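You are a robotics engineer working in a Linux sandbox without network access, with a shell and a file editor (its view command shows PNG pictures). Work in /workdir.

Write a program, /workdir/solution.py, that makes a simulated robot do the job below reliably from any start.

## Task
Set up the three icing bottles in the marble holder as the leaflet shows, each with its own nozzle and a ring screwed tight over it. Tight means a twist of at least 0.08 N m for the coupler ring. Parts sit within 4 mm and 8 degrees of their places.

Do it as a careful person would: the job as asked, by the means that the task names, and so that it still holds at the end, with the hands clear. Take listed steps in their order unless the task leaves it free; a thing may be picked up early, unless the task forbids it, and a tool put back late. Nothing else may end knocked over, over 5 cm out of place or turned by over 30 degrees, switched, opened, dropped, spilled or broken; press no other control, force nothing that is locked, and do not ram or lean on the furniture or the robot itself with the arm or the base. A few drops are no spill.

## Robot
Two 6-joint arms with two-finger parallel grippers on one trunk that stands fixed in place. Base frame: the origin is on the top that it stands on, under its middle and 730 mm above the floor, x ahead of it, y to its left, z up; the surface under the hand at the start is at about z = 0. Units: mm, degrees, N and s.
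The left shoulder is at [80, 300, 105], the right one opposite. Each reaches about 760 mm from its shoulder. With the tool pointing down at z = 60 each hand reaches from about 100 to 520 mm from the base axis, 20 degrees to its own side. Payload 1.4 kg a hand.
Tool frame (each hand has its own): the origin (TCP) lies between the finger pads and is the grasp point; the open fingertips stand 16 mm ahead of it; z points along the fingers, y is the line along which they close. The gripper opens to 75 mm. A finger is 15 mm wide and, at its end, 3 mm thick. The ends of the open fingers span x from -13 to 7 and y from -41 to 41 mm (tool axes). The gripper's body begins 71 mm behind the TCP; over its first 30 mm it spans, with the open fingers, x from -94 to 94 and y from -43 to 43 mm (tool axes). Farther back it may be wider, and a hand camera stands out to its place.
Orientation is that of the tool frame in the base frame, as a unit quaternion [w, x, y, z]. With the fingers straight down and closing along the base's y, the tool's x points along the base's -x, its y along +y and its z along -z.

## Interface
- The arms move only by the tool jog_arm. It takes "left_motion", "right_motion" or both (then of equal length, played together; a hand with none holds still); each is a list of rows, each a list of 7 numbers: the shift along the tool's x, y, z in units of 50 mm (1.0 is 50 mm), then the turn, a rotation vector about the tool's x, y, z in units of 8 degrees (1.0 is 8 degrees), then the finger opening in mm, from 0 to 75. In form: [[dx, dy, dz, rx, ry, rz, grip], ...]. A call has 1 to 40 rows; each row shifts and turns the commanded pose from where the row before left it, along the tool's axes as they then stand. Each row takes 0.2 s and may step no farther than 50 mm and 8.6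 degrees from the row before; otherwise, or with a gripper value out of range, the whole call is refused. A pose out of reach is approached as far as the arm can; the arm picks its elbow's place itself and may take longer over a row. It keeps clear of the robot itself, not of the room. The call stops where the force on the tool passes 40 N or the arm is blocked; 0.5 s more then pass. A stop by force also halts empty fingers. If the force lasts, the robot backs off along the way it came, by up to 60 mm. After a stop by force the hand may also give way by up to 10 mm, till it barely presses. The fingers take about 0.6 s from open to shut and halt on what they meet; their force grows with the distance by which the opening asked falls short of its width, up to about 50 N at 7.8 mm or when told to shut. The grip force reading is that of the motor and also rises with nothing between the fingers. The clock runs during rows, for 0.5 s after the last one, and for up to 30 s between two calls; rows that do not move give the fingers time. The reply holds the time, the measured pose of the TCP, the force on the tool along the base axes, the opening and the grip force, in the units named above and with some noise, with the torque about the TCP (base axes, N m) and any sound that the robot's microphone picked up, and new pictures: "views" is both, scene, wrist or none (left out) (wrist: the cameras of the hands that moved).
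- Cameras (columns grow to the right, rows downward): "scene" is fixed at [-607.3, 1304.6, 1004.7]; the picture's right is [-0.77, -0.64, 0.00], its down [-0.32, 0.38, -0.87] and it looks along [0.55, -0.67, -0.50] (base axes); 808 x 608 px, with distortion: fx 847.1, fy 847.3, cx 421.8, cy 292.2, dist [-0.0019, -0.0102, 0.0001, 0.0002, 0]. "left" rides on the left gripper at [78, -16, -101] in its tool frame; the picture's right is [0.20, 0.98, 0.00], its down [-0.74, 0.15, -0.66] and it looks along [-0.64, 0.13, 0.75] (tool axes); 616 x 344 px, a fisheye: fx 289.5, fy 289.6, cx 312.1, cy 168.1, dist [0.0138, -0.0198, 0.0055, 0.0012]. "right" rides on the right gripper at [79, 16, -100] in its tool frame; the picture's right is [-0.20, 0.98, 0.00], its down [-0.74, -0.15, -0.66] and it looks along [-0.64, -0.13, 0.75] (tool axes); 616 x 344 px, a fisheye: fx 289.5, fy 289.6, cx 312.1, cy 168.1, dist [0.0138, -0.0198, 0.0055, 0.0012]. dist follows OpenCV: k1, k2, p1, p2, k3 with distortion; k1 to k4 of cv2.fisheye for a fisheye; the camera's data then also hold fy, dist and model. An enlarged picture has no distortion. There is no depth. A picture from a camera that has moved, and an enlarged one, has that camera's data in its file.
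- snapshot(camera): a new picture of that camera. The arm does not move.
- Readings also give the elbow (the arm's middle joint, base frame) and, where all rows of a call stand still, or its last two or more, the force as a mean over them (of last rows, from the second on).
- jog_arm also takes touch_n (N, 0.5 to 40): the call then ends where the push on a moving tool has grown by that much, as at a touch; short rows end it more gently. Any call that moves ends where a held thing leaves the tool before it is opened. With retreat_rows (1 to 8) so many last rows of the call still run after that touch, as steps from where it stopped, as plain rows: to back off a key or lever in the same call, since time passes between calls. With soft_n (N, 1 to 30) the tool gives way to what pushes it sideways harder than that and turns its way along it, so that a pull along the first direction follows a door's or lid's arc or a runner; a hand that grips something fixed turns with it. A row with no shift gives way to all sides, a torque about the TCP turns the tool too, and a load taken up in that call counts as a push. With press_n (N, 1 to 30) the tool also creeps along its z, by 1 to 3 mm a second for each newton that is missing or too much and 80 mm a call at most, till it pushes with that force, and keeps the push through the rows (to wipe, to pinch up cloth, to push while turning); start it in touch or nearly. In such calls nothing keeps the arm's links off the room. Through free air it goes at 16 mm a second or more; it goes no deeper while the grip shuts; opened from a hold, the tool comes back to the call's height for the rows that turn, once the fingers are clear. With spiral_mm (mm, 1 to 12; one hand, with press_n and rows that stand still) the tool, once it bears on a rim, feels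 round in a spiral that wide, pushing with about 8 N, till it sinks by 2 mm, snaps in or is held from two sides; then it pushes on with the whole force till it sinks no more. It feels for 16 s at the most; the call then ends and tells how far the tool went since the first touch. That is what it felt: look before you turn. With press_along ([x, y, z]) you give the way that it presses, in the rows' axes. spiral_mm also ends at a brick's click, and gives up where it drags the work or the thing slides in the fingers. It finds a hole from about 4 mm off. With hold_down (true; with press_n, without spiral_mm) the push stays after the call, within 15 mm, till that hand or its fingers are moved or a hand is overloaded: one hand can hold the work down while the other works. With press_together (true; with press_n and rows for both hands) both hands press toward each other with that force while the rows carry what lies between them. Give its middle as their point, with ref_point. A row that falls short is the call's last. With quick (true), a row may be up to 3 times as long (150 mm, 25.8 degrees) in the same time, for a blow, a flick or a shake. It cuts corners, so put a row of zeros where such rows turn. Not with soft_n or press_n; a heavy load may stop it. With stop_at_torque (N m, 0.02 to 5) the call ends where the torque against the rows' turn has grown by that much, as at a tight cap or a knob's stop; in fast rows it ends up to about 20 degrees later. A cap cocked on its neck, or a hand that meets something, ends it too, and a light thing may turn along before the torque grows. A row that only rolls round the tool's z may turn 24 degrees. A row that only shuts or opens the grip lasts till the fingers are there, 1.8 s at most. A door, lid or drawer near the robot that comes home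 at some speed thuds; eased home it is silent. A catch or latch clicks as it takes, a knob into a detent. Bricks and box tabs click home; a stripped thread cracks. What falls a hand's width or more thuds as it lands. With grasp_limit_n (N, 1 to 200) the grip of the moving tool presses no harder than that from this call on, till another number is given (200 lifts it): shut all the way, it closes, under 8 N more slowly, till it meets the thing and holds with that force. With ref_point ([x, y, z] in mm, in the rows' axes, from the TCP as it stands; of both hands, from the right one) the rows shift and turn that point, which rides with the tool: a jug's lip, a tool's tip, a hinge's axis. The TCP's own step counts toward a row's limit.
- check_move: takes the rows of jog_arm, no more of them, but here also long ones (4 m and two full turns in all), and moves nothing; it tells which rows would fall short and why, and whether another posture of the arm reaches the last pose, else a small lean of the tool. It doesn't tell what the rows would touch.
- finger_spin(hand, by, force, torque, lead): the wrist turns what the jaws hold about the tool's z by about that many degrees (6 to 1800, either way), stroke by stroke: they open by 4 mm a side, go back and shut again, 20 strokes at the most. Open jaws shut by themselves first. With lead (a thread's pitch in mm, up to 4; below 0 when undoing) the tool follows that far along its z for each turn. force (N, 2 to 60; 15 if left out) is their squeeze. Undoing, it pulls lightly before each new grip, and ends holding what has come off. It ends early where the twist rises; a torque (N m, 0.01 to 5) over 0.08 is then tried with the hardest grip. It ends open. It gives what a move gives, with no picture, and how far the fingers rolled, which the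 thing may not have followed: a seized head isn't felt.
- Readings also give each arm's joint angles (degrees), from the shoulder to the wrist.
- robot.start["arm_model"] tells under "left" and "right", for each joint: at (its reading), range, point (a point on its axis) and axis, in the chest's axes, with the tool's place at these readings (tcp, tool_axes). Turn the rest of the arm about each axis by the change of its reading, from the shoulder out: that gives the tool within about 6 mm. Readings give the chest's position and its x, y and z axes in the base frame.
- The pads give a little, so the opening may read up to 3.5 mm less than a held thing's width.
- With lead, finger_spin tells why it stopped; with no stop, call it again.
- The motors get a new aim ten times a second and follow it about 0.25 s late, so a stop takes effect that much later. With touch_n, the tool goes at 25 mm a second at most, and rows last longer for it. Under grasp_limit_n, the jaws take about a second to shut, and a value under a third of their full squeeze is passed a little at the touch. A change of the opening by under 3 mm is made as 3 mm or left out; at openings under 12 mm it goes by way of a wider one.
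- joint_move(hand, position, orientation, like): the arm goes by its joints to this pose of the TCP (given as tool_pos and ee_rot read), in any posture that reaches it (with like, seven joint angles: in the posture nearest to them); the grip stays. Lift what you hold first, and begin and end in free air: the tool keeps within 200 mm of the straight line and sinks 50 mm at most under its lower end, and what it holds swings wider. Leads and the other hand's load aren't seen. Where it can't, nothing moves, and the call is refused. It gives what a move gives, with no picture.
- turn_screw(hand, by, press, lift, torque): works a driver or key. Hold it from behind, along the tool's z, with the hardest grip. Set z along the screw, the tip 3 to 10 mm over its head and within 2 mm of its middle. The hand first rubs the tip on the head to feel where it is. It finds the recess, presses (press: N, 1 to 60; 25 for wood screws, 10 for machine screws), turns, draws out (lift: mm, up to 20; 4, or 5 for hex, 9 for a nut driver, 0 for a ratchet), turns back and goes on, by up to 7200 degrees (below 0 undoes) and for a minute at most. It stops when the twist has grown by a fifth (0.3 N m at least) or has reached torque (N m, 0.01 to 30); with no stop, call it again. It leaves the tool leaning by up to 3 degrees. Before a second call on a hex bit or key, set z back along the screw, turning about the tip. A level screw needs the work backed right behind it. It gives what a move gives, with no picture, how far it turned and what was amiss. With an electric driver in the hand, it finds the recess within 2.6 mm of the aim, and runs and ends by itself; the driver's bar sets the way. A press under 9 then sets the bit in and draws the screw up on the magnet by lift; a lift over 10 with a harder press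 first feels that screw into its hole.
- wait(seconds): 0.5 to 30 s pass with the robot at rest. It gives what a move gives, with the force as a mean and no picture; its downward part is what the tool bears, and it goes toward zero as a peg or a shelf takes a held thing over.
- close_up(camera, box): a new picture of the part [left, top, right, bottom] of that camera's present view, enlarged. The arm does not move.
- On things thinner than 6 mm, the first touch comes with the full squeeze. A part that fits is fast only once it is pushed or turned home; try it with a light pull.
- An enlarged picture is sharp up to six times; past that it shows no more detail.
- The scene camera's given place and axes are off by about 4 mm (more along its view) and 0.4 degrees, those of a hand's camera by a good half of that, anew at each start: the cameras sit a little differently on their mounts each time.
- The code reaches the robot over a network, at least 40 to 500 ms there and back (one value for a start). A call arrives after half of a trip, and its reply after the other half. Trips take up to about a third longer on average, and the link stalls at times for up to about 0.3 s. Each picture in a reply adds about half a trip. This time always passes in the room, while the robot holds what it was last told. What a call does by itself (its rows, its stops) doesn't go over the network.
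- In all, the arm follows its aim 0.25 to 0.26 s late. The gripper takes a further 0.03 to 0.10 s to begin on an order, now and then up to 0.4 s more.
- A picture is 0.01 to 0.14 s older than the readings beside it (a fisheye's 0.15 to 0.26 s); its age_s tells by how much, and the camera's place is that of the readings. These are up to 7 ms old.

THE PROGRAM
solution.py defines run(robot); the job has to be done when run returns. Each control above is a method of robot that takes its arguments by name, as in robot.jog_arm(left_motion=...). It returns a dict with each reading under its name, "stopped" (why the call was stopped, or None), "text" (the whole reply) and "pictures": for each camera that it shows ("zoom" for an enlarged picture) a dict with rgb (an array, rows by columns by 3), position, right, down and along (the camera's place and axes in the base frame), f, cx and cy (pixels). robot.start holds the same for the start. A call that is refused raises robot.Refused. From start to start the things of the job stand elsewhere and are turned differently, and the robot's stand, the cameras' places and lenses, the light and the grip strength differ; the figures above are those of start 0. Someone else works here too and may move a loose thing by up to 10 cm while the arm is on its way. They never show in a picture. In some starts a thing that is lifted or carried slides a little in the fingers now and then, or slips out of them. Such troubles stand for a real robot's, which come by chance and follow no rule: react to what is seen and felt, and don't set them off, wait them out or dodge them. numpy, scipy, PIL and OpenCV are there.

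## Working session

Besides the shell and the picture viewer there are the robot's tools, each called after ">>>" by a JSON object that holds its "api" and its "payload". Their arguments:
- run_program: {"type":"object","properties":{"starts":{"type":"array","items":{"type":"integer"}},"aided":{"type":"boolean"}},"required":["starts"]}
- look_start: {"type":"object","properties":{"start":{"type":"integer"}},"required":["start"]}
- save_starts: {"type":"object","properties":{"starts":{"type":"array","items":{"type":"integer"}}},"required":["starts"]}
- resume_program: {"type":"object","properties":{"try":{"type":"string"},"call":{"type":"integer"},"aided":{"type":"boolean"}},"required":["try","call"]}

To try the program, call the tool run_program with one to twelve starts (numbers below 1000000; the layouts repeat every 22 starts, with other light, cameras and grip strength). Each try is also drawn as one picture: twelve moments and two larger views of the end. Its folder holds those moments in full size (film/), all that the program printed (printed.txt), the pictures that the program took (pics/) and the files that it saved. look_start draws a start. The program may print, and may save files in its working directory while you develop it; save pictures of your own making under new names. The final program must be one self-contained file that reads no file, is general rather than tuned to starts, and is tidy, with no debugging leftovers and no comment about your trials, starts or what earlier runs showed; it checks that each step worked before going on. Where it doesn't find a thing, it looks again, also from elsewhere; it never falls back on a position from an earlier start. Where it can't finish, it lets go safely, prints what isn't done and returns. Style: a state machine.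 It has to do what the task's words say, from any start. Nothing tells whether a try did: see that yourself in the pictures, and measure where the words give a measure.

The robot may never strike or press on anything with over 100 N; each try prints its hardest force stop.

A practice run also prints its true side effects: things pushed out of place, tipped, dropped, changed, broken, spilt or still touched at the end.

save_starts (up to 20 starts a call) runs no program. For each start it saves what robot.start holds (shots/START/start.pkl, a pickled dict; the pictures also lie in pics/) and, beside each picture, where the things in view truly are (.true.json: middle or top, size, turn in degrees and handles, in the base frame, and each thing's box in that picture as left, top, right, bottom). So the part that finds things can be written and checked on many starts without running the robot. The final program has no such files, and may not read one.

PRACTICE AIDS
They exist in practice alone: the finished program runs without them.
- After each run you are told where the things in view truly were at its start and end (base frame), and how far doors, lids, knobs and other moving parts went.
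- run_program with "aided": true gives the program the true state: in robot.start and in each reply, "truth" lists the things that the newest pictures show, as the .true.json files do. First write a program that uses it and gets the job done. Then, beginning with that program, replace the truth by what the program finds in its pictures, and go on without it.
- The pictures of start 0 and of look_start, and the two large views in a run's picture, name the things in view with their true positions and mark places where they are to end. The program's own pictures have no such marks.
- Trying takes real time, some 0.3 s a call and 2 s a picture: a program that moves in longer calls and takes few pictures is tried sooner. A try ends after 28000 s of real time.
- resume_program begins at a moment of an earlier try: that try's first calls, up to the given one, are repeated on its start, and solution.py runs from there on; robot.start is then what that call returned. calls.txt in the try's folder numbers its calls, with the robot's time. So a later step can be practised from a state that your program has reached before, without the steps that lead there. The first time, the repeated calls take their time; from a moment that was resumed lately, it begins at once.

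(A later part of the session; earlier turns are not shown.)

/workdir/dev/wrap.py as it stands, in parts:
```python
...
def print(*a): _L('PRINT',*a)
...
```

View /workdir/out/a.png

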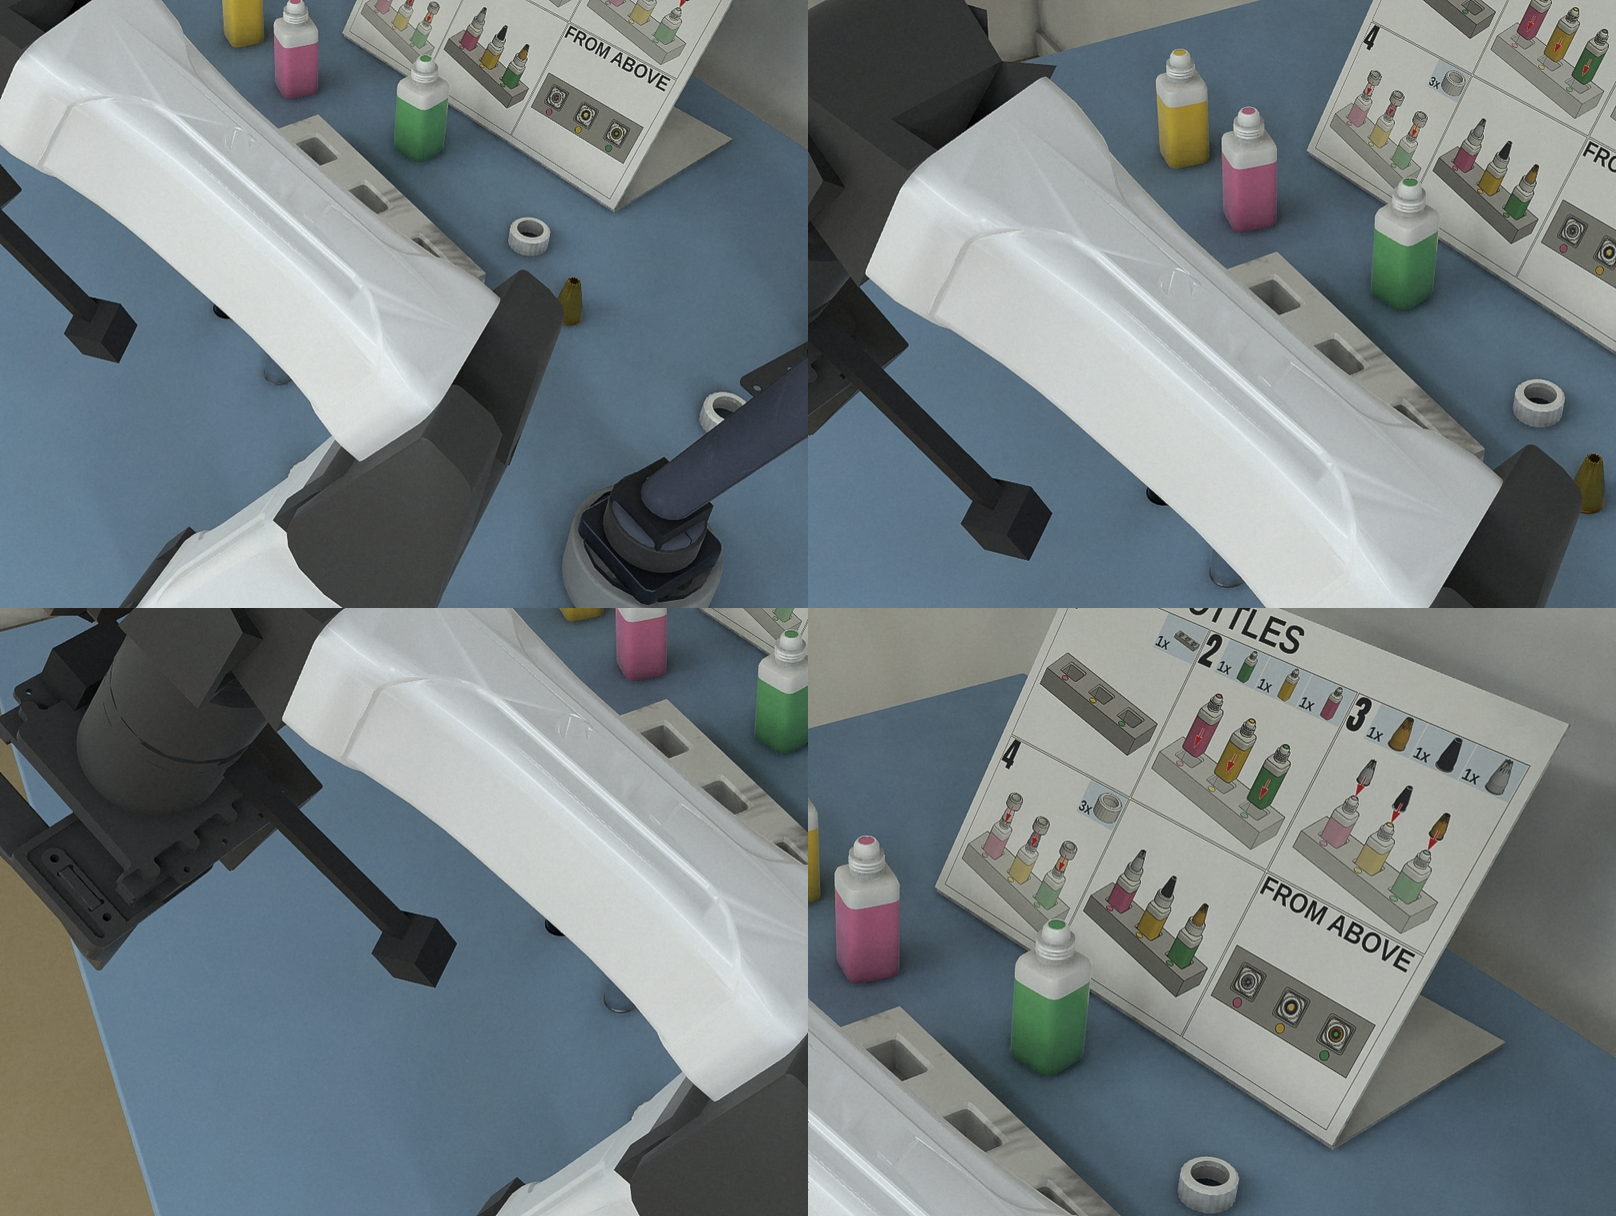

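>>> {"api": "run_program", "payload": {"starts": [114,115,116,117,118,119,120,121,122,123,124]}}

```text
start 114: the program ran to its end; ended at 881 s after 391 calls; force stops 0; side effects: none; picture: runs/032_start114/film.png
truly, at the start (base frame, mm): marble bottle holder middle [381.0, 84.0, 19.0], turned -42.0 degrees; pink icing bottle middle [646.0, 405.0, 56.0], turned 148.0 degrees; silver star nozzle middle [410.0, -65.0, 21.0], turned 36.0 degrees; yellow icing bottle middle [704.0, 217.0, 56.0], turned -84.0 degrees; black round nozzle middle [442.0, 230.0, 21.0], turned 47.0 degrees; green icing bottle middle [610.0, 310.0, 56.0], turned -151.0 degrees; gold fluted nozzle middle [313.0, -81.0, 21.0], turned 2.0 degrees; coupler ring middle [486.0, 167.0, 9.0], turned 106.0 degrees; coupler ring middle [147.0, -200.0, 9.0], turned -38.0 degrees; coupler ring middle [251.0, 78.0, 9.0], turned -13.0 degrees; leaflet middle [630.0, -102.0, 133.0], turned -122.0 degrees
truly, at the end (base frame, mm): marble bottle holder middle [381.0, 84.0, 19.0], turned -42.0 degrees; pink icing bottle middle [316.0, 147.0, 66.0], turned 135.0 degrees; silver star nozzle middle [317.0, 147.0, 133.0], turned 60.0 degrees; yellow icing bottle middle [383.0, 87.0, 66.0], turned -135.0 degrees; black round nozzle middle [383.0, 87.0, 133.0], turned 22.0 degrees; green icing bottle middle [450.0, 27.0, 66.0], turned 135.0 degrees; gold fluted nozzle middle [450.0, 27.0, 133.0], turned 26.0 degrees; coupler ring middle [450.0, 27.0, 109.0], turned 105.0 degrees; coupler ring middle [383.0, 87.0, 109.0], turned -30.0 degrees; coupler ring middle [316.0, 147.0, 109.0], turned 59.0 degrees

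start 115: the program ran to its end; ended at 788 s after 351 calls; force stops 0; side effects: none; picture: runs/032_start115/film.png
truly, at the start (base frame, mm): marble bottle holder middle [310.0, 210.0, 19.0], turned 158.0 degrees; pink icing bottle middle [279.0, 363.0, 56.0], turned -111.0 degrees; silver star nozzle middle [383.0, -265.0, 21.0], turned -4.0 degrees; yellow icing bottle middle [488.0, 417.0, 56.0], turned -160.0 degrees; black round nozzle middle [515.0, -99.0, 21.0], turned 165.0 degrees; green icing bottle middle [256.0, 532.0, 56.0], turned 137.0 degrees; gold fluted nozzle middle [420.0, 40.0, 21.0], turned 155.0 degrees; coupler ring middle [407.0, -154.0, 9.0], turned 162.0 degrees; coupler ring middle [448.0, -24.0, 9.0], turned -89.0 degrees; coupler ring middle [248.0, 60.0, 9.0], turned -41.0 degrees; leaflet middle [723.0, 3.0, 133.0], turned -77.0 degrees
truly, at the end (base frame, mm): marble bottle holder middle [310.0, 210.0, 19.0], turned 158.0 degrees; pink icing bottle middle [392.0, 172.0, 66.0], turned -116.0 degrees; silver star nozzle middle [392.0, 172.0, 133.0], turned 44.0 degrees; yellow icing bottle middle [309.0, 207.0, 66.0], turned 154.0 degrees; black round nozzle middle [309.0, 207.0, 133.0], turned 172.0 degrees; green icing bottle middle [226.0, 241.0, 66.0], turned 64.0 degrees; gold fluted nozzle middle [226.0, 240.0, 133.0], turned 162.0 degrees; coupler ring middle [226.0, 241.0, 109.0], turned -161.0 degrees; coupler ring middle [309.0, 207.0, 109.0], turned -70.0 degrees; coupler ring middle [392.0, 172.0, 109.0], turned -12.0 degrees

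start 116: the program ran to its end; ended at 865 s after 380 calls; force stops 0; side effects: none; picture: runs/032_start116/film.png
truly, at the start (base frame, mm): marble bottle holder middle [360.0, 174.0, 19.0], turned 71.0 degrees; pink icing bottle middle [422.0, 494.0, 56.0], turned -145.0 degrees; silver star nozzle middle [426.0, -131.0, 21.0], turned -148.0 degrees; yellow icing bottle middle [380.0, 397.0, 56.0], turned 157.0 degrees; black round nozzle middle [483.0, 102.0, 21.0], turned -41.0 degrees; green icing bottle middle [558.0, 351.0, 56.0], turned -57.0 degrees; gold fluted nozzle middle [339.0, -242.0, 21.0], turned -177.0 degrees; coupler ring middle [360.0, -42.0, 9.0], turned -3.0 degrees; coupler ring middle [456.0, -195.0, 9.0], turned -36.0 degrees; coupler ring middle [304.0, -86.0, 9.0], turned -164.0 degrees; leaflet middle [741.0, 81.0, 133.0], turned -93.0 degrees
truly, at the end (base frame, mm): marble bottle holder middle [360.0, 174.0, 19.0], turned 71.0 degrees; pink icing bottle middle [326.0, 90.0, 66.0], turned 157.0 degrees; silver star nozzle middle [326.0, 90.0, 133.0], turned -124.0 degrees; yellow icing bottle middle [356.0, 175.0, 66.0], turned 159.0 degrees; black round nozzle middle [355.0, 175.0, 133.0], turned -45.0 degrees; green icing bottle middle [386.0, 260.0, 66.0], turned -113.0 degrees; gold fluted nozzle middle [386.0, 260.0, 133.0], turned -126.0 degrees; coupler ring middle [326.0, 90.0, 109.0], turned 7.0 degrees; coupler ring middle [356.0, 175.0, 109.0], turned 23.0 degrees; coupler ring middle [386.0, 260.0, 109.0], turned -113.0 degrees
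Setback in approach: the black nozzle is not where it was

start 117: the program ran to its end; ended at 1046 s after 442 calls; force stops 0; side effects: none; picture: runs/032_start117/film.png
truly, at the start (base frame, mm): marble bottle holder middle [441.0, 92.0, 19.0], turned -132.0 degrees; pink icing bottle middle [402.0, 232.0, 56.0], turned -5.0 degrees; silver star nozzle middle [336.0, 267.0, 21.0], turned -11.0 degrees; yellow icing bottle middle [622.0, 105.0, 56.0], turned -83.0 degrees; black round nozzle middle [442.0, -51.0, 21.0], turned -56.0 degrees; green icing bottle middle [559.0, 363.0, 56.0], turned 83.0 degrees; gold fluted nozzle middle [259.0, -31.0, 21.0], turned 136.0 degrees; coupler ring middle [324.0, -50.0, 9.0], turned 150.0 degrees; coupler ring middle [288.0, -248.0, 9.0], turned -153.0 degrees; coupler ring middle [172.0, 3.0, 9.0], turned 3.0 degrees; leaflet middle [731.0, -33.0, 133.0], turned -136.0 degrees
truly, at the end (base frame, mm): marble bottle holder middle [441.0, 93.0, 19.0], turned -132.0 degrees; pink icing bottle middle [503.0, 157.0, 66.0], turned -45.0 degrees; silver star nozzle middle [503.0, 157.0, 133.0], turned -15.0 degrees; yellow icing bottle middle [444.0, 90.0, 66.0], turned -135.0 degrees; black round nozzle middle [444.0, 89.0, 133.0], turned -65.0 degrees; green icing bottle middle [384.0, 23.0, 66.0], turned 45.0 degrees; gold fluted nozzle middle [384.0, 23.0, 133.0], turned 148.0 degrees; coupler ring middle [384.0, 23.0, 109.0], turned 150.0 degrees; coupler ring middle [444.0, 90.0, 109.0], turned -121.0 degrees; coupler ring middle [503.0, 157.0, 109.0], turned 75.0 degrees
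Setback in search: not found: ring

start 118: the program ran to its end; ended at 966 s after 457 calls; force stops 0; side effects: none; picture: runs/032_start118/film.png
truly, at the start (base frame, mm): marble bottle holder middle [496.0, 223.0, 19.0], turned -164.0 degrees; pink icing bottle middle [418.0, 522.0, 56.0], turned 54.0 degrees; silver star nozzle middle [474.0, -76.0, 21.0], turned -23.0 degrees; yellow icing bottle middle [622.0, 481.0, 56.0], turned -36.0 degrees; black round nozzle middle [509.0, -261.0, 21.0], turned 47.0 degrees; green icing bottle middle [292.0, 386.0, 56.0], turned -152.0 degrees; gold fluted nozzle middle [375.0, -182.0, 21.0], turned -150.0 degrees; coupler ring middle [371.0, 86.0, 9.0], turned 132.0 degrees; coupler ring middle [485.0, 98.0, 9.0], turned 39.0 degrees; coupler ring middle [448.0, -140.0, 9.0], turned 43.0 degrees
truly, at the end (base frame, mm): marble bottle holder middle [496.0, 223.0, 19.0], turned -164.0 degrees; pink icing bottle middle [584.0, 245.0, 66.0], turned 13.0 degrees; silver star nozzle middle [584.0, 245.0, 133.0], turned 30.0 degrees; yellow icing bottle middle [497.0, 219.0, 66.0], turned -77.0 degrees; black round nozzle middle [496.0, 219.0, 133.0], turned 135.0 degrees; green icing bottle middle [411.0, 194.0, 66.0], turned -167.0 degrees; gold fluted nozzle middle [411.0, 194.0, 133.0], turned -118.0 degrees; coupler ring middle [497.0, 219.0, 109.0], turned 162.0 degrees; coupler ring middle [584.0, 245.0, 109.0], turned 58.0 degrees; coupler ring middle [411.0, 194.0, 109.0], turned 72.0 degrees
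Setback in carry: the right arm was stopped: stopped in row 21 (right hand): the held thing left the tool; the commanded pose is now the measured one

start 119: the program ran to its end; ended at 4073 s after 895 calls; force stops 0; side effects: ib pink on the floor; picture: runs/032_start119/film.png
truly, at the start (base frame, mm): marble bottle holder middle [269.0, 141.0, 19.0], turned 152.0 degrees; pink icing bottle middle [307.0, 590.0, 56.0], turned 104.0 degrees; silver star nozzle middle [387.0, -167.0, 21.0], turned 76.0 degrees; yellow icing bottle middle [358.0, 333.0, 56.0], turned 105.0 degrees; black round nozzle middle [467.0, 90.0, 21.0], turned -10.0 degrees; green icing bottle middle [440.0, 415.0, 56.0], turned -85.0 degrees; gold fluted nozzle middle [495.0, -14.0, 21.0], turned -90.0 degrees; coupler ring middle [275.0, -53.0, 9.0], turned -171.0 degrees; coupler ring middle [381.0, -36.0, 9.0], turned 30.0 degrees; coupler ring middle [498.0, 174.0, 9.0], turned -13.0 degrees; leaflet middle [725.0, 236.0, 133.0], turned -101.0 degrees
truly, at the end (base frame, mm): marble bottle holder middle [269.0, 141.0, 19.0], turned 152.0 degrees; silver star nozzle middle [387.0, -167.0, 21.0], turned 76.0 degrees; yellow icing bottle middle [358.0, 333.0, 56.0], turned 105.0 degrees; black round nozzle middle [467.0, 90.0, 21.0], turned -10.0 degrees; green icing bottle middle [440.0, 415.0, 56.0], turned -85.0 degrees; gold fluted nozzle middle [495.0, -14.0, 21.0], turned -90.0 degrees; coupler ring middle [275.0, -53.0, 9.0], turned -171.0 degrees; coupler ring middle [381.0, -36.0, 9.0], turned 30.0 degrees; coupler ring middle [498.0, 174.0, 9.0], turned -13.0 degrees
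Setback in carry: the left arm was stopped: stopped in row 5 (left hand): the held thing left the tool; the commanded pose is now the measured one
Setback in carry: the left arm was stopped: stopped in row 6 (left hand): the held thing left the tool; the commanded pose is now the measured one
Setback in search: not found: pink bottle
Setback in search: not found: pink bottle
Setback in search: not found: pink bottle, ring
Setback in search: not found: pink bottle, ring
Setback in search: not found: pink bottle, ring, gold nozzle
Setback in search: not found: pink bottle, gold nozzle
Setback in search: not found: pink bottle
Setback in search: not found: pink bottle, ring
Setback in search: not found: pink bottle, ring
Setback in search: not found: pink bottle
Setback in search: not found: pink bottle
Setback in search: not found: pink bottle
Setback in search: not found: pink bottle
Setback in search: not found: pink bottle
Not done, pink: the bottle is not in the holder, its nozzle is not on, its ring is not on
Not done, yellow: the bottle is not in the holder, its nozzle is not on, its ring is not on
Not done, green: the bottle is not in the holder, its nozzle is not on, its ring is not on

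start 120: the program ran to its end; ended at 858 s after 395 calls; force stops 0; side effects: none; picture: runs/032_start120/film.png
truly, at the start (base frame, mm): marble bottle holder middle [456.0, -180.0, 19.0], turned 49.0 degrees; pink icing bottle middle [739.0, -38.0, 56.0], turned 123.0 degrees; silver star nozzle middle [256.0, -16.0, 21.0], turned -28.0 degrees; yellow icing bottle middle [720.0, -322.0, 56.0], turned -112.0 degrees; black round nozzle middle [156.0, -45.0, 21.0], turned -99.0 degrees; green icing bottle middle [506.0, 16.0, 56.0], turned 113.0 degrees; gold fluted nozzle middle [238.0, -234.0, 21.0], turned -131.0 degrees; coupler ring middle [164.0, -110.0, 9.0], turned 42.0 degrees; coupler ring middle [359.0, 12.0, 9.0], turned -49.0 degrees; coupler ring middle [-2.0, -117.0, 9.0], turned 143.0 degrees; leaflet middle [400.0, -451.0, 133.0], turned 177.0 degrees
truly, at the end (base frame, mm): marble bottle holder middle [456.0, -180.0, 19.0], turned 49.0 degrees; pink icing bottle middle [394.0, -245.0, 66.0], turned 137.0 degrees; silver star nozzle middle [394.0, -245.0, 133.0], turned -74.0 degrees; yellow icing bottle middle [453.0, -177.0, 66.0], turned -44.0 degrees; black round nozzle middle [454.0, -177.0, 133.0], turned -160.0 degrees; green icing bottle middle [512.0, -109.0, 66.0], turned 136.0 degrees; gold fluted nozzle middle [513.0, -109.0, 133.0], turned -146.0 degrees; coupler ring middle [453.0, -177.0, 109.0], turned 0.0 degrees; coupler ring middle [512.0, -109.0, 109.0], turned -75.0 degrees; coupler ring middle [394.0, -245.0, 109.0], turned 62.0 degrees; leaflet middle [400.0, -451.0, 133.0], turned 177.0 degrees
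Setback in approach: the gold nozzle is not where it was

start 121: the program ran to its end; ended at 848 s after 359 calls; force stops 0; side effects: none; picture: runs/032_start121/film.png
truly, at the start (base frame, mm): marble bottle holder middle [376.0, 125.0, 19.0], turned -135.0 degrees; pink icing bottle middle [446.0, 329.0, 56.0], turned 51.0 degrees; silver star nozzle middle [326.0, -128.0, 21.0], turned -128.0 degrees; yellow icing bottle middle [533.0, 138.0, 56.0], turned -112.0 degrees; black round nozzle middle [194.0, -37.0, 21.0], turned -13.0 degrees; green icing bottle middle [500.0, 44.0, 56.0], turned 29.0 degrees; gold fluted nozzle middle [113.0, -115.0, 21.0], turned -28.0 degrees; coupler ring middle [320.0, 218.0, 9.0], turned 180.0 degrees; coupler ring middle [378.0, -14.0, 9.0], turned 133.0 degrees; coupler ring middle [438.0, -44.0, 9.0], turned 41.0 degrees; leaflet middle [614.0, -159.0, 133.0], turned -142.0 degrees
truly, at the end (base frame, mm): marble bottle holder middle [376.0, 125.0, 19.0], turned -135.0 degrees; pink icing bottle middle [442.0, 186.0, 66.0], turned 41.0 degrees; silver star nozzle middle [442.0, 186.0, 133.0], turned -87.0 degrees; yellow icing bottle middle [379.0, 122.0, 66.0], turned -139.0 degrees; black round nozzle middle [378.0, 122.0, 133.0], turned 24.0 degrees; green icing bottle middle [315.0, 58.0, 66.0], turned 42.0 degrees; gold fluted nozzle middle [315.0, 59.0, 133.0], turned 12.0 degrees; coupler ring middle [442.0, 186.0, 109.0], turned 161.0 degrees; coupler ring middle [379.0, 122.0, 109.0], turned 117.0 degrees; coupler ring middle [315.0, 58.0, 109.0], turned 56.0 degrees
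Setback in approach: the ring is not where it was

start 122: the program ran to its end; ended at 843 s after 390 calls; force stops 0; side effects: none; picture: runs/032_start122/film.png
truly, at the start (base frame, mm): marble bottle holder middle [335.0, 163.0, 19.0], turned 7.0 degrees; pink icing bottle middle [400.0, 421.0, 56.0], turned 1.0 degrees; silver star nozzle middle [463.0, 58.0, 21.0], turned 42.0 degrees; yellow icing bottle middle [126.0, 501.0, 56.0], turned 43.0 degrees; black round nozzle middle [413.0, -119.0, 21.0], turned -17.0 degrees; green icing bottle middle [440.0, 323.0, 56.0], turned -149.0 degrees; gold fluted nozzle middle [465.0, -106.0, 21.0], turned -167.0 degrees; coupler ring middle [468.0, -189.0, 9.0], turned 87.0 degrees; coupler ring middle [384.0, 42.0, 9.0], turned -112.0 degrees; coupler ring middle [155.0, -111.0, 9.0], turned 24.0 degrees; leaflet middle [660.0, 210.0, 133.0], turned -89.0 degrees
truly, at the end (base frame, mm): marble bottle holder middle [335.0, 163.0, 19.0], turned 7.0 degrees; pink icing bottle middle [245.0, 156.0, 66.0], turned 4.0 degrees; silver star nozzle middle [245.0, 156.0, 133.0], turned 31.0 degrees; yellow icing bottle middle [334.0, 167.0, 66.0], turned 4.0 degrees; black round nozzle middle [334.0, 167.0, 133.0], turned 11.0 degrees; green icing bottle middle [423.0, 179.0, 66.0], turned -176.0 degrees; gold fluted nozzle middle [424.0, 179.0, 133.0], turned 164.0 degrees; coupler ring middle [245.0, 156.0, 109.0], turned 138.0 degrees; coupler ring middle [423.0, 179.0, 109.0], turned -102.0 degrees; coupler ring middle [334.0, 167.0, 109.0], turned 78.0 degrees

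start 123: the program ran to its end; ended at 1024 s after 489 calls; force stops 0; side effects: none; picture: runs/032_start123/film.png
truly, at the start (base frame, mm): marble bottle holder middle [483.0, -17.0, 19.0], turned -145.0 degrees; pink icing bottle middle [629.0, 173.0, 56.0], turned -57.0 degrees; silver star nozzle middle [197.0, -57.0, 21.0], turned -167.0 degrees; yellow icing bottle middle [544.0, 395.0, 56.0], turned -110.0 degrees; black round nozzle middle [271.0, -47.0, 21.0], turned 46.0 degrees; green icing bottle middle [463.0, 168.0, 56.0], turned 117.0 degrees; gold fluted nozzle middle [446.0, 95.0, 21.0], turned -67.0 degrees; coupler ring middle [138.0, -29.0, 9.0], turned -21.0 degrees; coupler ring middle [150.0, -145.0, 9.0], turned 179.0 degrees; coupler ring middle [351.0, 199.0, 9.0], turned 51.0 degrees; leaflet middle [661.0, -141.0, 133.0], turned -139.0 degrees
truly, at the end (base frame, mm): marble bottle holder middle [483.0, -17.0, 19.0], turned -145.0 degrees; pink icing bottle middle [559.0, 32.0, 66.0], turned -58.0 degrees; silver star nozzle middle [559.0, 32.0, 133.0], turned -146.0 degrees; yellow icing bottle middle [485.0, -20.0, 66.0], turned -148.0 degrees; black round nozzle middle [486.0, -20.0, 133.0], turned 22.0 degrees; green icing bottle middle [412.0, -72.0, 66.0], turned 122.0 degrees; gold fluted nozzle middle [411.0, -72.0, 133.0], turned -74.0 degrees; coupler ring middle [559.0, 32.0, 109.0], turned 31.0 degrees; coupler ring middle [485.0, -20.0, 109.0], turned -178.0 degrees; coupler ring middle [412.0, -72.0, 109.0], turned 18.0 degrees
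Setback in verify: the ring does not sit in its place

start 124: the program ran to its end; ended at 927 s after 401 calls; force stops 0; side effects: none; picture: runs/032_start124/film.png
truly, at the start (base frame, mm): marble bottle holder middle [351.0, 239.0, 19.0], turned 40.0 degrees; pink icing bottle middle [574.0, 475.0, 56.0], turned 162.0 degrees; yellow icing bottle middle [421.0, 142.0, 56.0], turned -136.0 degrees; black round nozzle middle [313.0, -120.0, 21.0], turned 136.0 degrees; green icing bottle middle [701.0, 448.0, 56.0], turned 49.0 degrees; gold fluted nozzle middle [227.0, -29.0, 21.0], turned 163.0 degrees; coupler ring middle [185.0, 108.0, 9.0], turned 109.0 degrees; coupler ring middle [268.0, -196.0, 9.0], turned 145.0 degrees; coupler ring middle [456.0, 94.0, 9.0], turned 43.0 degrees; leaflet middle [594.0, -119.0, 133.0], turned -140.0 degrees
truly, at the end (base frame, mm): marble bottle holder middle [351.0, 239.0, 19.0], turned 40.0 degrees; pink icing bottle middle [280.0, 184.0, 66.0], turned 127.0 degrees; silver star nozzle middle [280.0, 184.0, 133.0], turned 12.0 degrees; yellow icing bottle middle [349.0, 242.0, 66.0], turned -143.0 degrees; black round nozzle middle [349.0, 242.0, 133.0], turned -172.0 degrees; green icing bottle middle [418.0, 301.0, 66.0], turned -53.0 degrees; gold fluted nozzle middle [418.0, 301.0, 133.0], turned -138.0 degrees; coupler ring middle [418.0, 301.0, 109.0], turned 156.0 degrees; coupler ring middle [280.0, 184.0, 109.0], turned 172.0 degrees; coupler ring middle [349.0, 242.0, 109.0], turned 67.0 degrees
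```

```bash
cd /workdir && head -c 1500 runs/032_start119/calls.txt; echo; sed -n 25,110p runs/032_start119/calls.txt | cut -c1-150; ls runs/032_start119/pics | grep png | head -60 | tr '\n' ' '
```

```text
1 0.8 s jog_arm
2 4.4 s jog_arm
3 5.2 s jog_arm
4 8.8 s jog_arm
5 9.0 s snapshot
6 13.4 s close_up
7 14.8 s close_up
8 16.2 s close_up
9 17.5 s close_up
10 21.9 s jog_arm
11 22.8 s jog_arm
12 30.0 s jog_arm
13 30.8 s jog_arm
14 36.2 s jog_arm
15 37.0 s jog_arm
16 41.0 s jog_arm
17 45.9 s jog_arm
18 46.7 s jog_arm
19 50.5 s jog_arm
20 51.3 s jog_arm
21 55.2 s jog_arm
22 56.0 s jog_arm
23 61.1 s jog_arm
24 65.0 s jog_arm
25 65.8 s jog_arm
26 70.2 s jog_arm
27 74.0 s jog_arm
28 74.8 s jog_arm
29 79.2 s jog_arm
30 82.3 s jog_arm
31 83.8 s jog_arm
32 84.6 s jog_arm
33 87.0 s jog_arm
34 87.8 s jog_arm
35 89.4 s jog_arm
36 90.7 s jog_arm
37 93.9 s jog_arm
38 95.7 s jog_arm
39 96.5 s jog_arm
40 99.2 s jog_arm
41 100.4 s jog_arm
42 102.2 s jog_arm
43 103.5 s jog_arm
44 107.2 s jog_arm
45 108.0 s jog_arm
46 113.8 s jog_arm
47 114.7 s jog_arm
48 121.9 s jog_arm
49 123.5 s jog_arm
50 124.4 s jog_arm
51 127.0 s jog_arm
52 127.8 s jog_arm
53 129.8 s jog_arm
54 131.2 s jog_arm
55 132.5 s jog_arm
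56 133.7 s jog_arm
57 134.9 s jog_arm
58 136.2 s jog_arm
59 137.8 s jog_arm
60 139.6 s jog_arm
61 140.4 s jog_arm
62 146.4 s jog_arm
63 147.2 s jog_arm
64 149.1 s jog_arm
65 150.3 s jog_arm
66 151.5 s jog_arm
67 152.8 s jog_arm
68 154.0 s jog_arm
69 154.8 s jog_arm
70 157.3 s jog_arm
71 159.3 s jog_arm
72 161.0 s jog_arm
73 164.8 s jog_arm
74 165.6 s jog_arm
75 168.9 s jog_arm
76 170.5 s jog_arm
77 171.4 s jog_arm
78 174.2 s jog_arm
79 175.0 s jog_arm
80 177.1 s jog_arm
81 178.5 s jog_arm
82 179.8 s
25 65.8 s jog_arm
26 70.2 s jog_arm
27 74.0 s jog_arm
28 74.8 s jog_arm
29 79.2 s jog_arm
30 82.3 s jog_arm
31 83.8 s jog_arm
32 84.6 s jog_arm
33 87.0 s jog_arm
34 87.8 s jog_arm
35 89.4 s jog_arm
36 90.7 s jog_arm
37 93.9 s jog_arm
38 95.7 s jog_arm
39 96.5 s jog_arm
40 99.2 s jog_arm
41 100.4 s jog_arm
42 102.2 s jog_arm
43 103.5 s jog_arm
44 107.2 s jog_arm
45 108.0 s jog_arm
46 113.8 s jog_arm
47 114.7 s jog_arm
48 121.9 s jog_arm
49 123.5 s jog_arm
50 124.4 s jog_arm
51 127.0 s jog_arm
52 127.8 s jog_arm
53 129.8 s jog_arm
54 131.2 s jog_arm
55 132.5 s jog_arm
56 133.7 s jog_arm
57 134.9 s jog_arm
58 136.2 s jog_arm
59 137.8 s jog_arm
60 139.6 s jog_arm
61 140.4 s jog_arm
62 146.4 s jog_arm
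63 147.2 s jog_arm
64 149.1 s jog_arm
65 150.3 s jog_arm
66 151.5 s jog_arm
67 152.8 s jog_arm
68 154.0 s jog_arm
69 154.8 s jog_arm
70 157.3 s jog_arm
71 159.3 s jog_arm
72 161.0 s jog_arm
73 164.8 s jog_arm
74 165.6 s jog_arm
75 168.9 s jog_arm
76 170.5 s jog_arm
77 171.4 s jog_arm
78 174.2 s jog_arm
79 175.0 s jog_arm
80 177.1 s jog_arm
81 178.5 s jog_arm
82 179.8 s jog_arm
83 181.8 s jog_arm
84 183.6 s jog_arm
85 184.4 s jog_arm
86 187.6 s jog_arm
87 188.9 s jog_arm
88 190.5 s jog_arm
89 192.5 s jog_arm
90 193.8 s jog_arm
91 197.3 s jog_arm
92 198.1 s jog_arm
93 203.4 s jog_arm
94 204.2 s jog_arm
95 208.6 s jog_arm
96 209.4 s jog_arm
97 210.2 s snapshot
98 211.6 s close_up
99 212.7 s close_up
100 213.8 s close_up
101 214.9 s close_up
102 218.9 s jog_arm
103 224.4 s jog_arm
104 225.2 s jog_arm
105 231.7 s jog_arm
106 235.2 s jog_arm
107 236.0 s jog_arm
108 240.6 s jog_arm
109 241.5 s jog_arm
110 250.2 s jog_arm
000_left.png 000_right.png 000_scene.png 001_left.png 003_right.png 006_scene.png 007_zoom.png 008_zoom.png 010_zoom.png 011_zoom.png 014_left.png 017_left.png 020_left.png 024_right.png 026_right.png 029_right.png 033_left.png 037_right.png 042_left.png 045_left.png 052_left.png 059_left.png 063_left.png 067_left.png 069_left.png 080_left.png 083_left.png 089_left.png 096_left.png 099_left.png 102_left.png 109_left.png 117_left.png 119_left.png 122_left.png 123_scene.png 124_zoom.png 125_zoom.png 126_zoom.png 127_zoom.png 131_right.png 134_left.png 137_left.png 139_left.png 143_right.png 144_scene.png 145_zoom.png 146_zoom.png 147_zoom.png 148_zoom.png 151_right.png 155_left.png 158_right.png 161_right.png 164_left.png 165_scene.png 166_zoom.png 167_zoom.png 169_zoom.png 170_zoom.png 
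```

View /workdir/runs/032_start119/film.png

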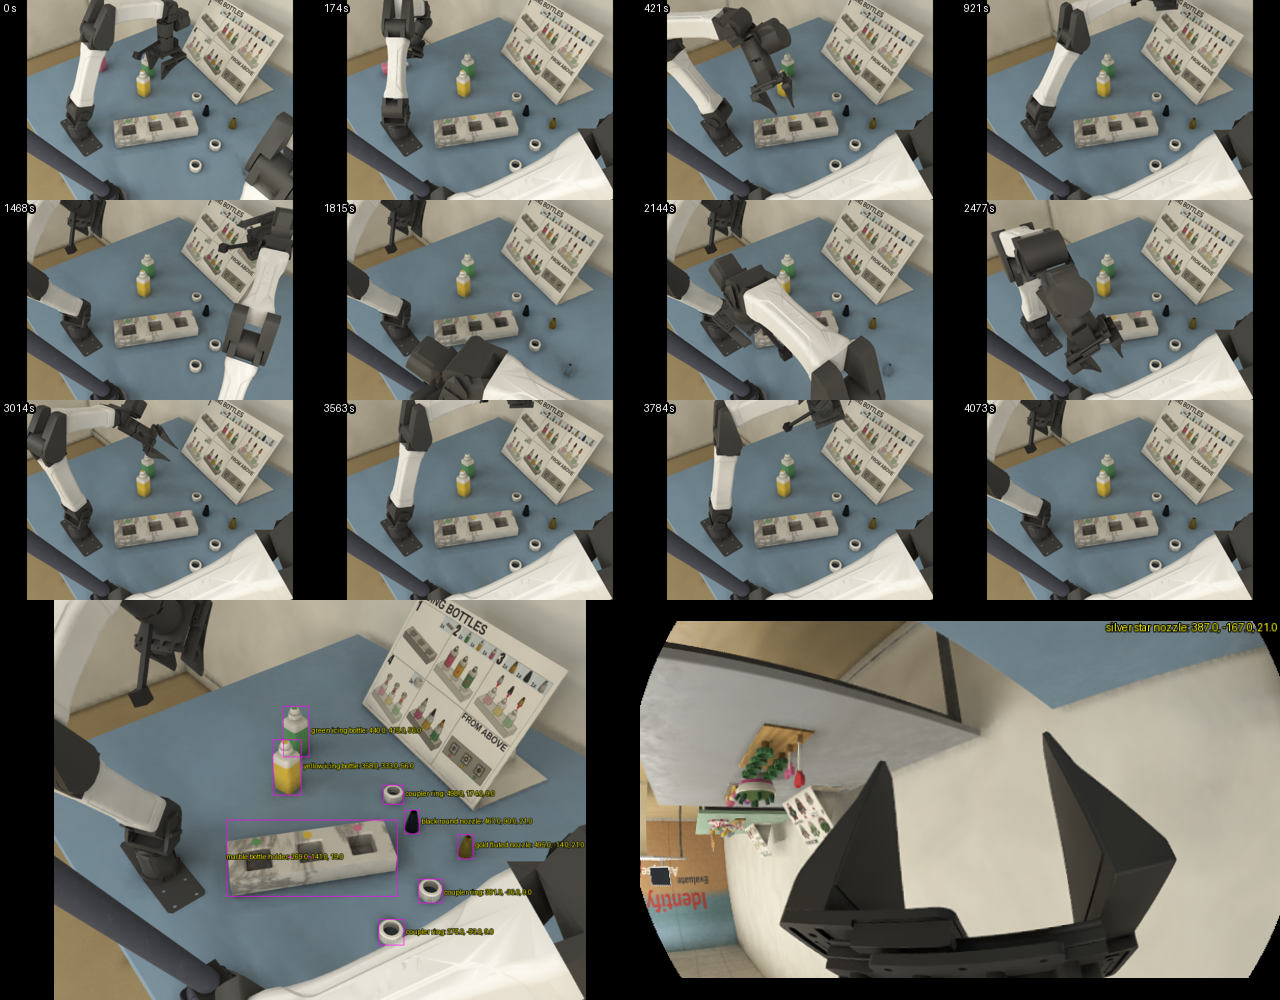

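```bash
cd /workdir && rm -f out/a.png && python - <<'E'
from PIL import Image, ImageDraw
import json
n=['045','052','059','063','067','069','080','083','089','096','099','102','109','117','119','122']
W=Image.new('RGB',(4*462,4*258))
for k,x in enumerate(n):
    p=f'/workdir/runs/032_start119/pics/{x}_left'
    im=Image.open(p+'.png').convert('RGB').resize((462,258))
    j=json.load(open(p+'.json'))
    ImageDraw.Draw(im).text((30,4),x+' '+str([round(v) for v in j['position']]),fill=(255,255,0))
    print(x,[round(v) for v in j['position']],[round(v,2) for v in j['along']])
    W.paste(im,(462*(k%4),258*(k//4)))
W.save('/workdir/out/a.png')
E
```

```text
045 [201, 537, 174] [0.77, 0.37, -0.51]
052 [208, 539, 181] [0.78, 0.36, -0.52]
059 [211, 395, 292] [0.2, 0.74, -0.64]
063 [364, 658, 301] [0.29, 0.66, -0.69]
067 [286, 579, 199] [0.44, 0.8, -0.4]
069 [315, 596, 138] [0.45, 0.81, -0.38]
080 [332, 606, 122] [0.44, 0.8, -0.41]
083 [121, 626, 97] [0.96, -0.09, -0.25]
089 [124, 627, 80] [0.96, -0.08, -0.26]
096 [141, 597, 244] [0.55, 0.75, -0.37]
099 [206, 605, 272] [0.21, 0.33, -0.92]
102 [216, 627, 207] [0.11, 0.14, -0.98]
109 [218, 627, 192] [0.11, 0.13, -0.99]
117 [24, 502, 277] [0.28, 0.76, -0.59]
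119 [172, 466, 330] [-0.05, 0.44, -0.89]
122 [233, 328, 229] [0.05, 0.95, -0.31]
```

View /workdir/out/a.png

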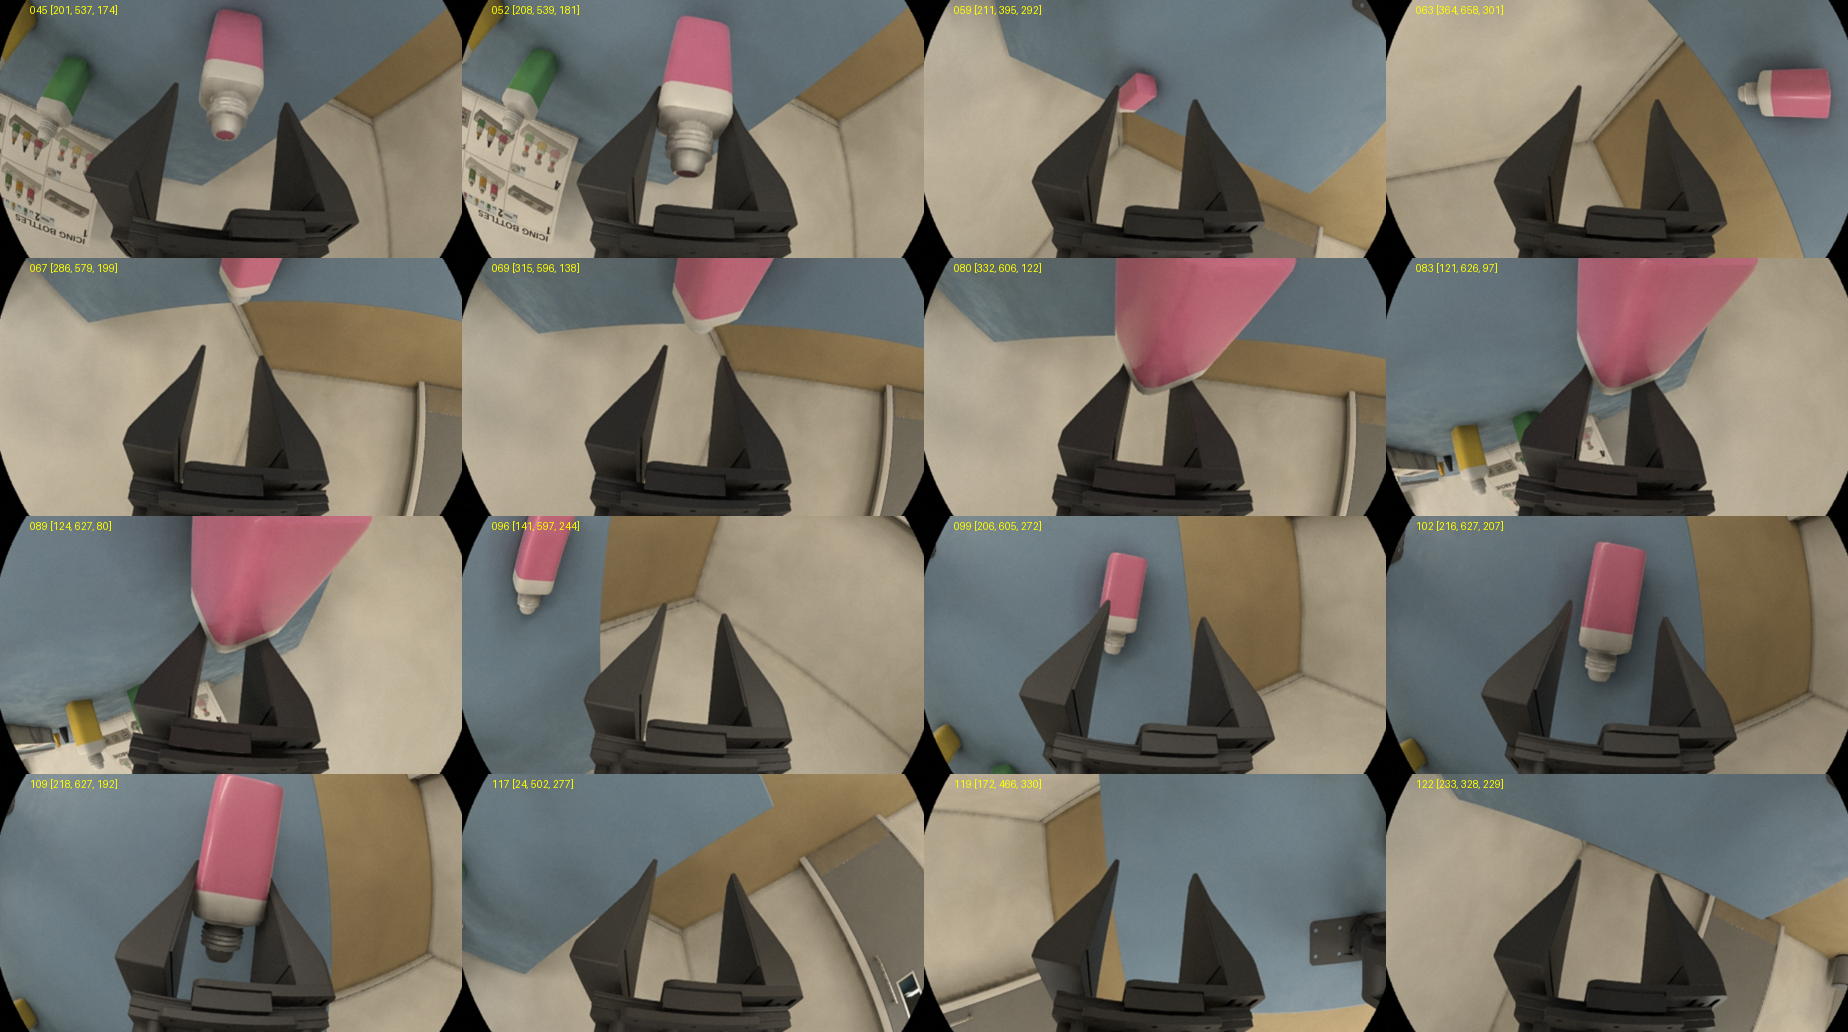

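```bash
cd /workdir && cp solution.py dev/final_032.py && cat dev/wrap.py | cut -c1-200 && cat dev/ed.py && ls dev runs/030_start98 | head -60 | tr '\n' ' '
```

```text
# ======================= development wrapper (not part of the solution)
import pickle as _pk, time as _time, traceback as _tb, os as _os
np.set_printoptions(precision=1,suppress=True,linewidth=220)
_log=open('log.txt','w');_S={'truth':[],'n':0,'clock':0,'views':0,'job':None,'note':[]}
def _L(*a): _print(*a,file=_log,flush=True)
_print=print
def print(*a): _L('PRINT',*a)
def _true(th,pose):
    c=[t for t in _S['truth'] if all(k in t['name'] for k in th.name.split())]
    if not c: return None
    return min(c,key=lambda t:norm(t['centre']-apply(pose,th.shape.middle)))
def _err(th,pose=None):
    pose=th.pose if pose is None else pose;t=_true(th,pose)
    if t is None: return '?'
    dy=(heading(pose)/DEG-t['yaw']+45)%90-45 if th.kind in('bottle','holder','leaflet') else 0
    return '%s y%.0f lean %.0f/%s'%(apply(pose,th.shape.middle)-t['centre'],dy,lean(pose)/DEG,t.get('tilt'))
class _Robot:
    def __init__(s,r): s.r=r;s.start=r.start;s.Refused=r.Refused;_S['truth']=r.start.get('truth',[]);_os.makedirs('views',exist_ok=True)
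    def __getattr__(s,n):
        def call(**k):
            r=getattr(s.r,n)(**k);_S['n']+=1;_S['clock']=r.get('clock',_S['clock'])
            if r.get('pictures'):
                _S['pic']=list(r['pictures'].values())[0]
                if 'truth' in r: _S['truth']=r['truth']
            if n=='jog_arm':
                h='left' if 'left_motion' in k else 'right'
                _L('   #%d %.0fs %s %drows'%(_S['n'],r['clock'],h[0],len(k[h+'_motion'])),r[h+'_tool_pos'],'F',r[h+'_ft_force'],'Tz',r[h+'_wrist_torque'][2],'gap',r[h+'_finger_gap'],'STOP '+r['stopped
            return r
        return call
def _wrap(cls,name,after):
    f=getattr(cls,name)
    def g(self,*a,**k):
        r=f(self,*a,**k);after(self,r,*a);return r
    g.__name__=name;setattr(cls,name,g)
def _view(w,v,*a):
    if v is None: return
    _S['views']+=1;v.id=_S['views'];_L('  VIEW %d call %d'%(v.id,_S['n']),'scene' if v.camera is w.scene else v.camera.carrier.name)
    p=dict(_S['pic']);p['rgb']=cv2.imencode('.png',p['rgb'])[1]
    _pk.dump(dict(pic=p,lens=v.lens,scale=v.focal[0]/p['f'],cam='scene' if v.camera is w.scene else v.camera.carrier.name,truth=_S['truth'],spread=w.belief.spread.astype(np.float64),values=[u.value fo
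        things=[(t.trust,t.pocket,t.carrier and t.carrier.name,t.fallen) for t in w.things],arms=[(a.reading,a.gap) for a in w.arms]),open('views/%03d.pkl'%v.id,'wb'))
for _n in('hand_view','scene_view','close_view'): _wrap(World,_n,_view)
def _sight(w,s,v,th,*a): _S['last']=s
_wrap(World,'sight',_sight)
def _obs(w,r,v,th,*a):
    s=_S.pop('last',None)
    if s and s.shown>0: _L('    OBS',th.name,'P' if th.pocket else 'H' if th.carrier else 'T',r,'m%.2f s%.2f p%.2f z%.1f'%(s.match,s.shown,s.paint,s.surprise),'d%.0f'%norm(th.pose[:3,3]-v.eye),_err(th
_wrap(World,'observe',_obs)
_wrap(World,'accept',lambda w,r,v,th,s,*a:_S.update(acc=s))
_wrap(World,'discover',lambda w,r,v,th,*a:r and _L('    FOUND',th.name,'m%.2f s%.2f'%(_S['acc'].match,_S['acc'].shown),th.pose[:3,3],_err(th)))
_wrap(World,'find_mount',lambda w,r,v,a:_L('    MOUNT m%.2f'%_S['last'].match,offset(a.camera.value,camera_mount(a.side))*[1,1,1,57,57,57]))
def _state(name):
    f=getattr(Job,name)
    def g(self):
        m=self.move;_S['state']=name;x=''
        if name in('approach','carry'): x='%s %s tilt %.0f w%.0f cost %.1f -> %s %s'%(m.part.name,m.pick.arm.name,np.arctan2(-m.pick.grip.pose[2,0],-m.pick.grip.pose[2,2])/DEG,m.pick.grip.width,m.cost
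        _L('STATE',name,'call',_S['n'],'cpu %.0f'%_time.process_time(),x)
        return f(self)
    g.__name__=name;setattr(Job,name,g)
for _n in('raise_hands','calibrate','search','choose','approach','grasp','carry','insert','release','verify','screw','engage','tighten','unscrew','inspect','recover','finish','give_up','put_down','rep
    if hasattr(Job,_n): _state(_n)
def run(robot):
    resumed=robot.start['clock']>1
    if resumed: robot.start={**robot.wait(seconds=.5),'pictures':robot.snapshot(camera='scene')['pictures']}
    j=Job(_Robot(robot))
    if resumed:
        def raise_hands():
            for arm in j.world.arms:
                arm.set_grip(WIDE_OPEN);arm.travel([parked(arm.side)]);j.world.find_mount(j.world.hand_view(arm),arm)
            for p in j.world.parts: p.fallen=True
            return j.search
        j.raise_hands=raise_hands
    try: j.run()
    except Exception: _L('CRASH',_tb.format_exc());_print('CRASH')
    _L('END tight',len(j.tight),'setbacks',j.setbacks,'cpu %.0f'%_time.process_time(),[(a.zero.value/DEG,a.drag/DEG) for a in j.world.arms])
    _print('tight',len(j.tight),'setbacks',j.setbacks)
def sub(path,a,b,count=1):
    path='/workdir/src/'+[f for f in __import__('os').listdir('/workdir/src') if f.startswith(path)][0] if '/' not in path else path
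    s=open(path).read()
    assert a in s,(path,a)
    open(path,'w').write(s.replace(a,b,count))
def between(path,a,b,new):
    path='/workdir/src/'+[f for f in __import__('os').listdir('/workdir/src') if f.startswith(path)][0] if '/' not in path else path
    s=open(path).read();i=s.index(a);j=s.index(b,i) if b else len(s)
    open(path,'w').write(s[:i]+new+s[j:])
dev: c1.py c2.py c3.py c4.py c5.py c6.py crop.py e1.py e2.py e3.py e4.py e5.py ed.py final_032.py fitshape.py k0.py kin.py lg.py load.py s2.py s3.py s4.py s5.py s6.py s7.py s8.py show.py st.py t1.py t2.py t3.py t4.py t5.py t6.py t7.py t8.py t9.py util.py vis0.py wrap.py xarm.py  runs/030_start98: calls.txt film film.png log.txt pics printed.txt solution.py views 
```

```bash
cd /workdir/dev && cat show.py | cut -c1-220; grep -l "views/" *.py; grep -n "def " util.py | head -20
```

```text
from load import *
def restore(run,i):
    d=pickle.load(open(f'/workdir/runs/{run}/views/{i:03d}.pkl','rb'))
    w=World(Fake(start(0)));A={a.name:a for a in w.arms+w.things}
    n=min(len(d['spread']),len(w.belief.spread));w.belief.spread[:n,:n]=d['spread'][:n,:n]
    for u,v in zip(w.belief.unknowns,d['values']): u.value=v
    for t,(f,p,c,fa) in zip(w.things,d['things']): t.trust,t.pocket,t.carrier,t.fallen=f,p,A.get(c),fa
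    for a,(q,g) in zip(w.arms,d['arms']): a.reading=q;a.reply=dict(a.reply);a.reply[a.name+'_finger_gap']=g
    p=d['pic'];p['rgb']=cv2.imdecode(p['rgb'],1)
    v=w.locate(View(w.scene if d['cam']=='scene' else A[d['cam']].camera,p,d['lens'],d['scale']))
    return w,v,d
def picture(run,i,plain=False,k=1):
    w,v,d=restore(run,i)
    if not plain:
        for t in w.things:
            if t.found: w.observe(v,t)
    im=draw(v,[] if plain else [(t.shape,t.pose,w.others(t),(255,0,0)) for t in w.things if t.found],k)
    cv2.putText(im,f"{i} {d['state']}",(4,16),0,.55,(255,255,0),2);return im
if __name__=='__main__':
    a=sys.argv[1:];plain='-p' in a;a=[x for x in a if x!='-p'];ims=[]
    for x in a:
        if '_' in x: run=x
        else: ims.append(picture(run,int(x),plain,2 if len(a)==2 else 1))
    if len(ims)==1: montage(ims,1,'a.png')
    else: montage(ims,2 if len(ims)<7 else 3,'a.png',(616,344) if len(ims)<7 else (462,258))
fitshape.py
s3.py
s6.py
show.py
t4.py
t5.py
wrap.py
2:def truth(s):
9:def start(s):
13:def montage(ims,cols,path,size=None):
19:def proj(p,X):
29:def rectify(p,o,u,v,xr,yr,s,grid=None):
44:def fixcam(s,p):
49:    def mk(p,x):
53:    def f(x):
```

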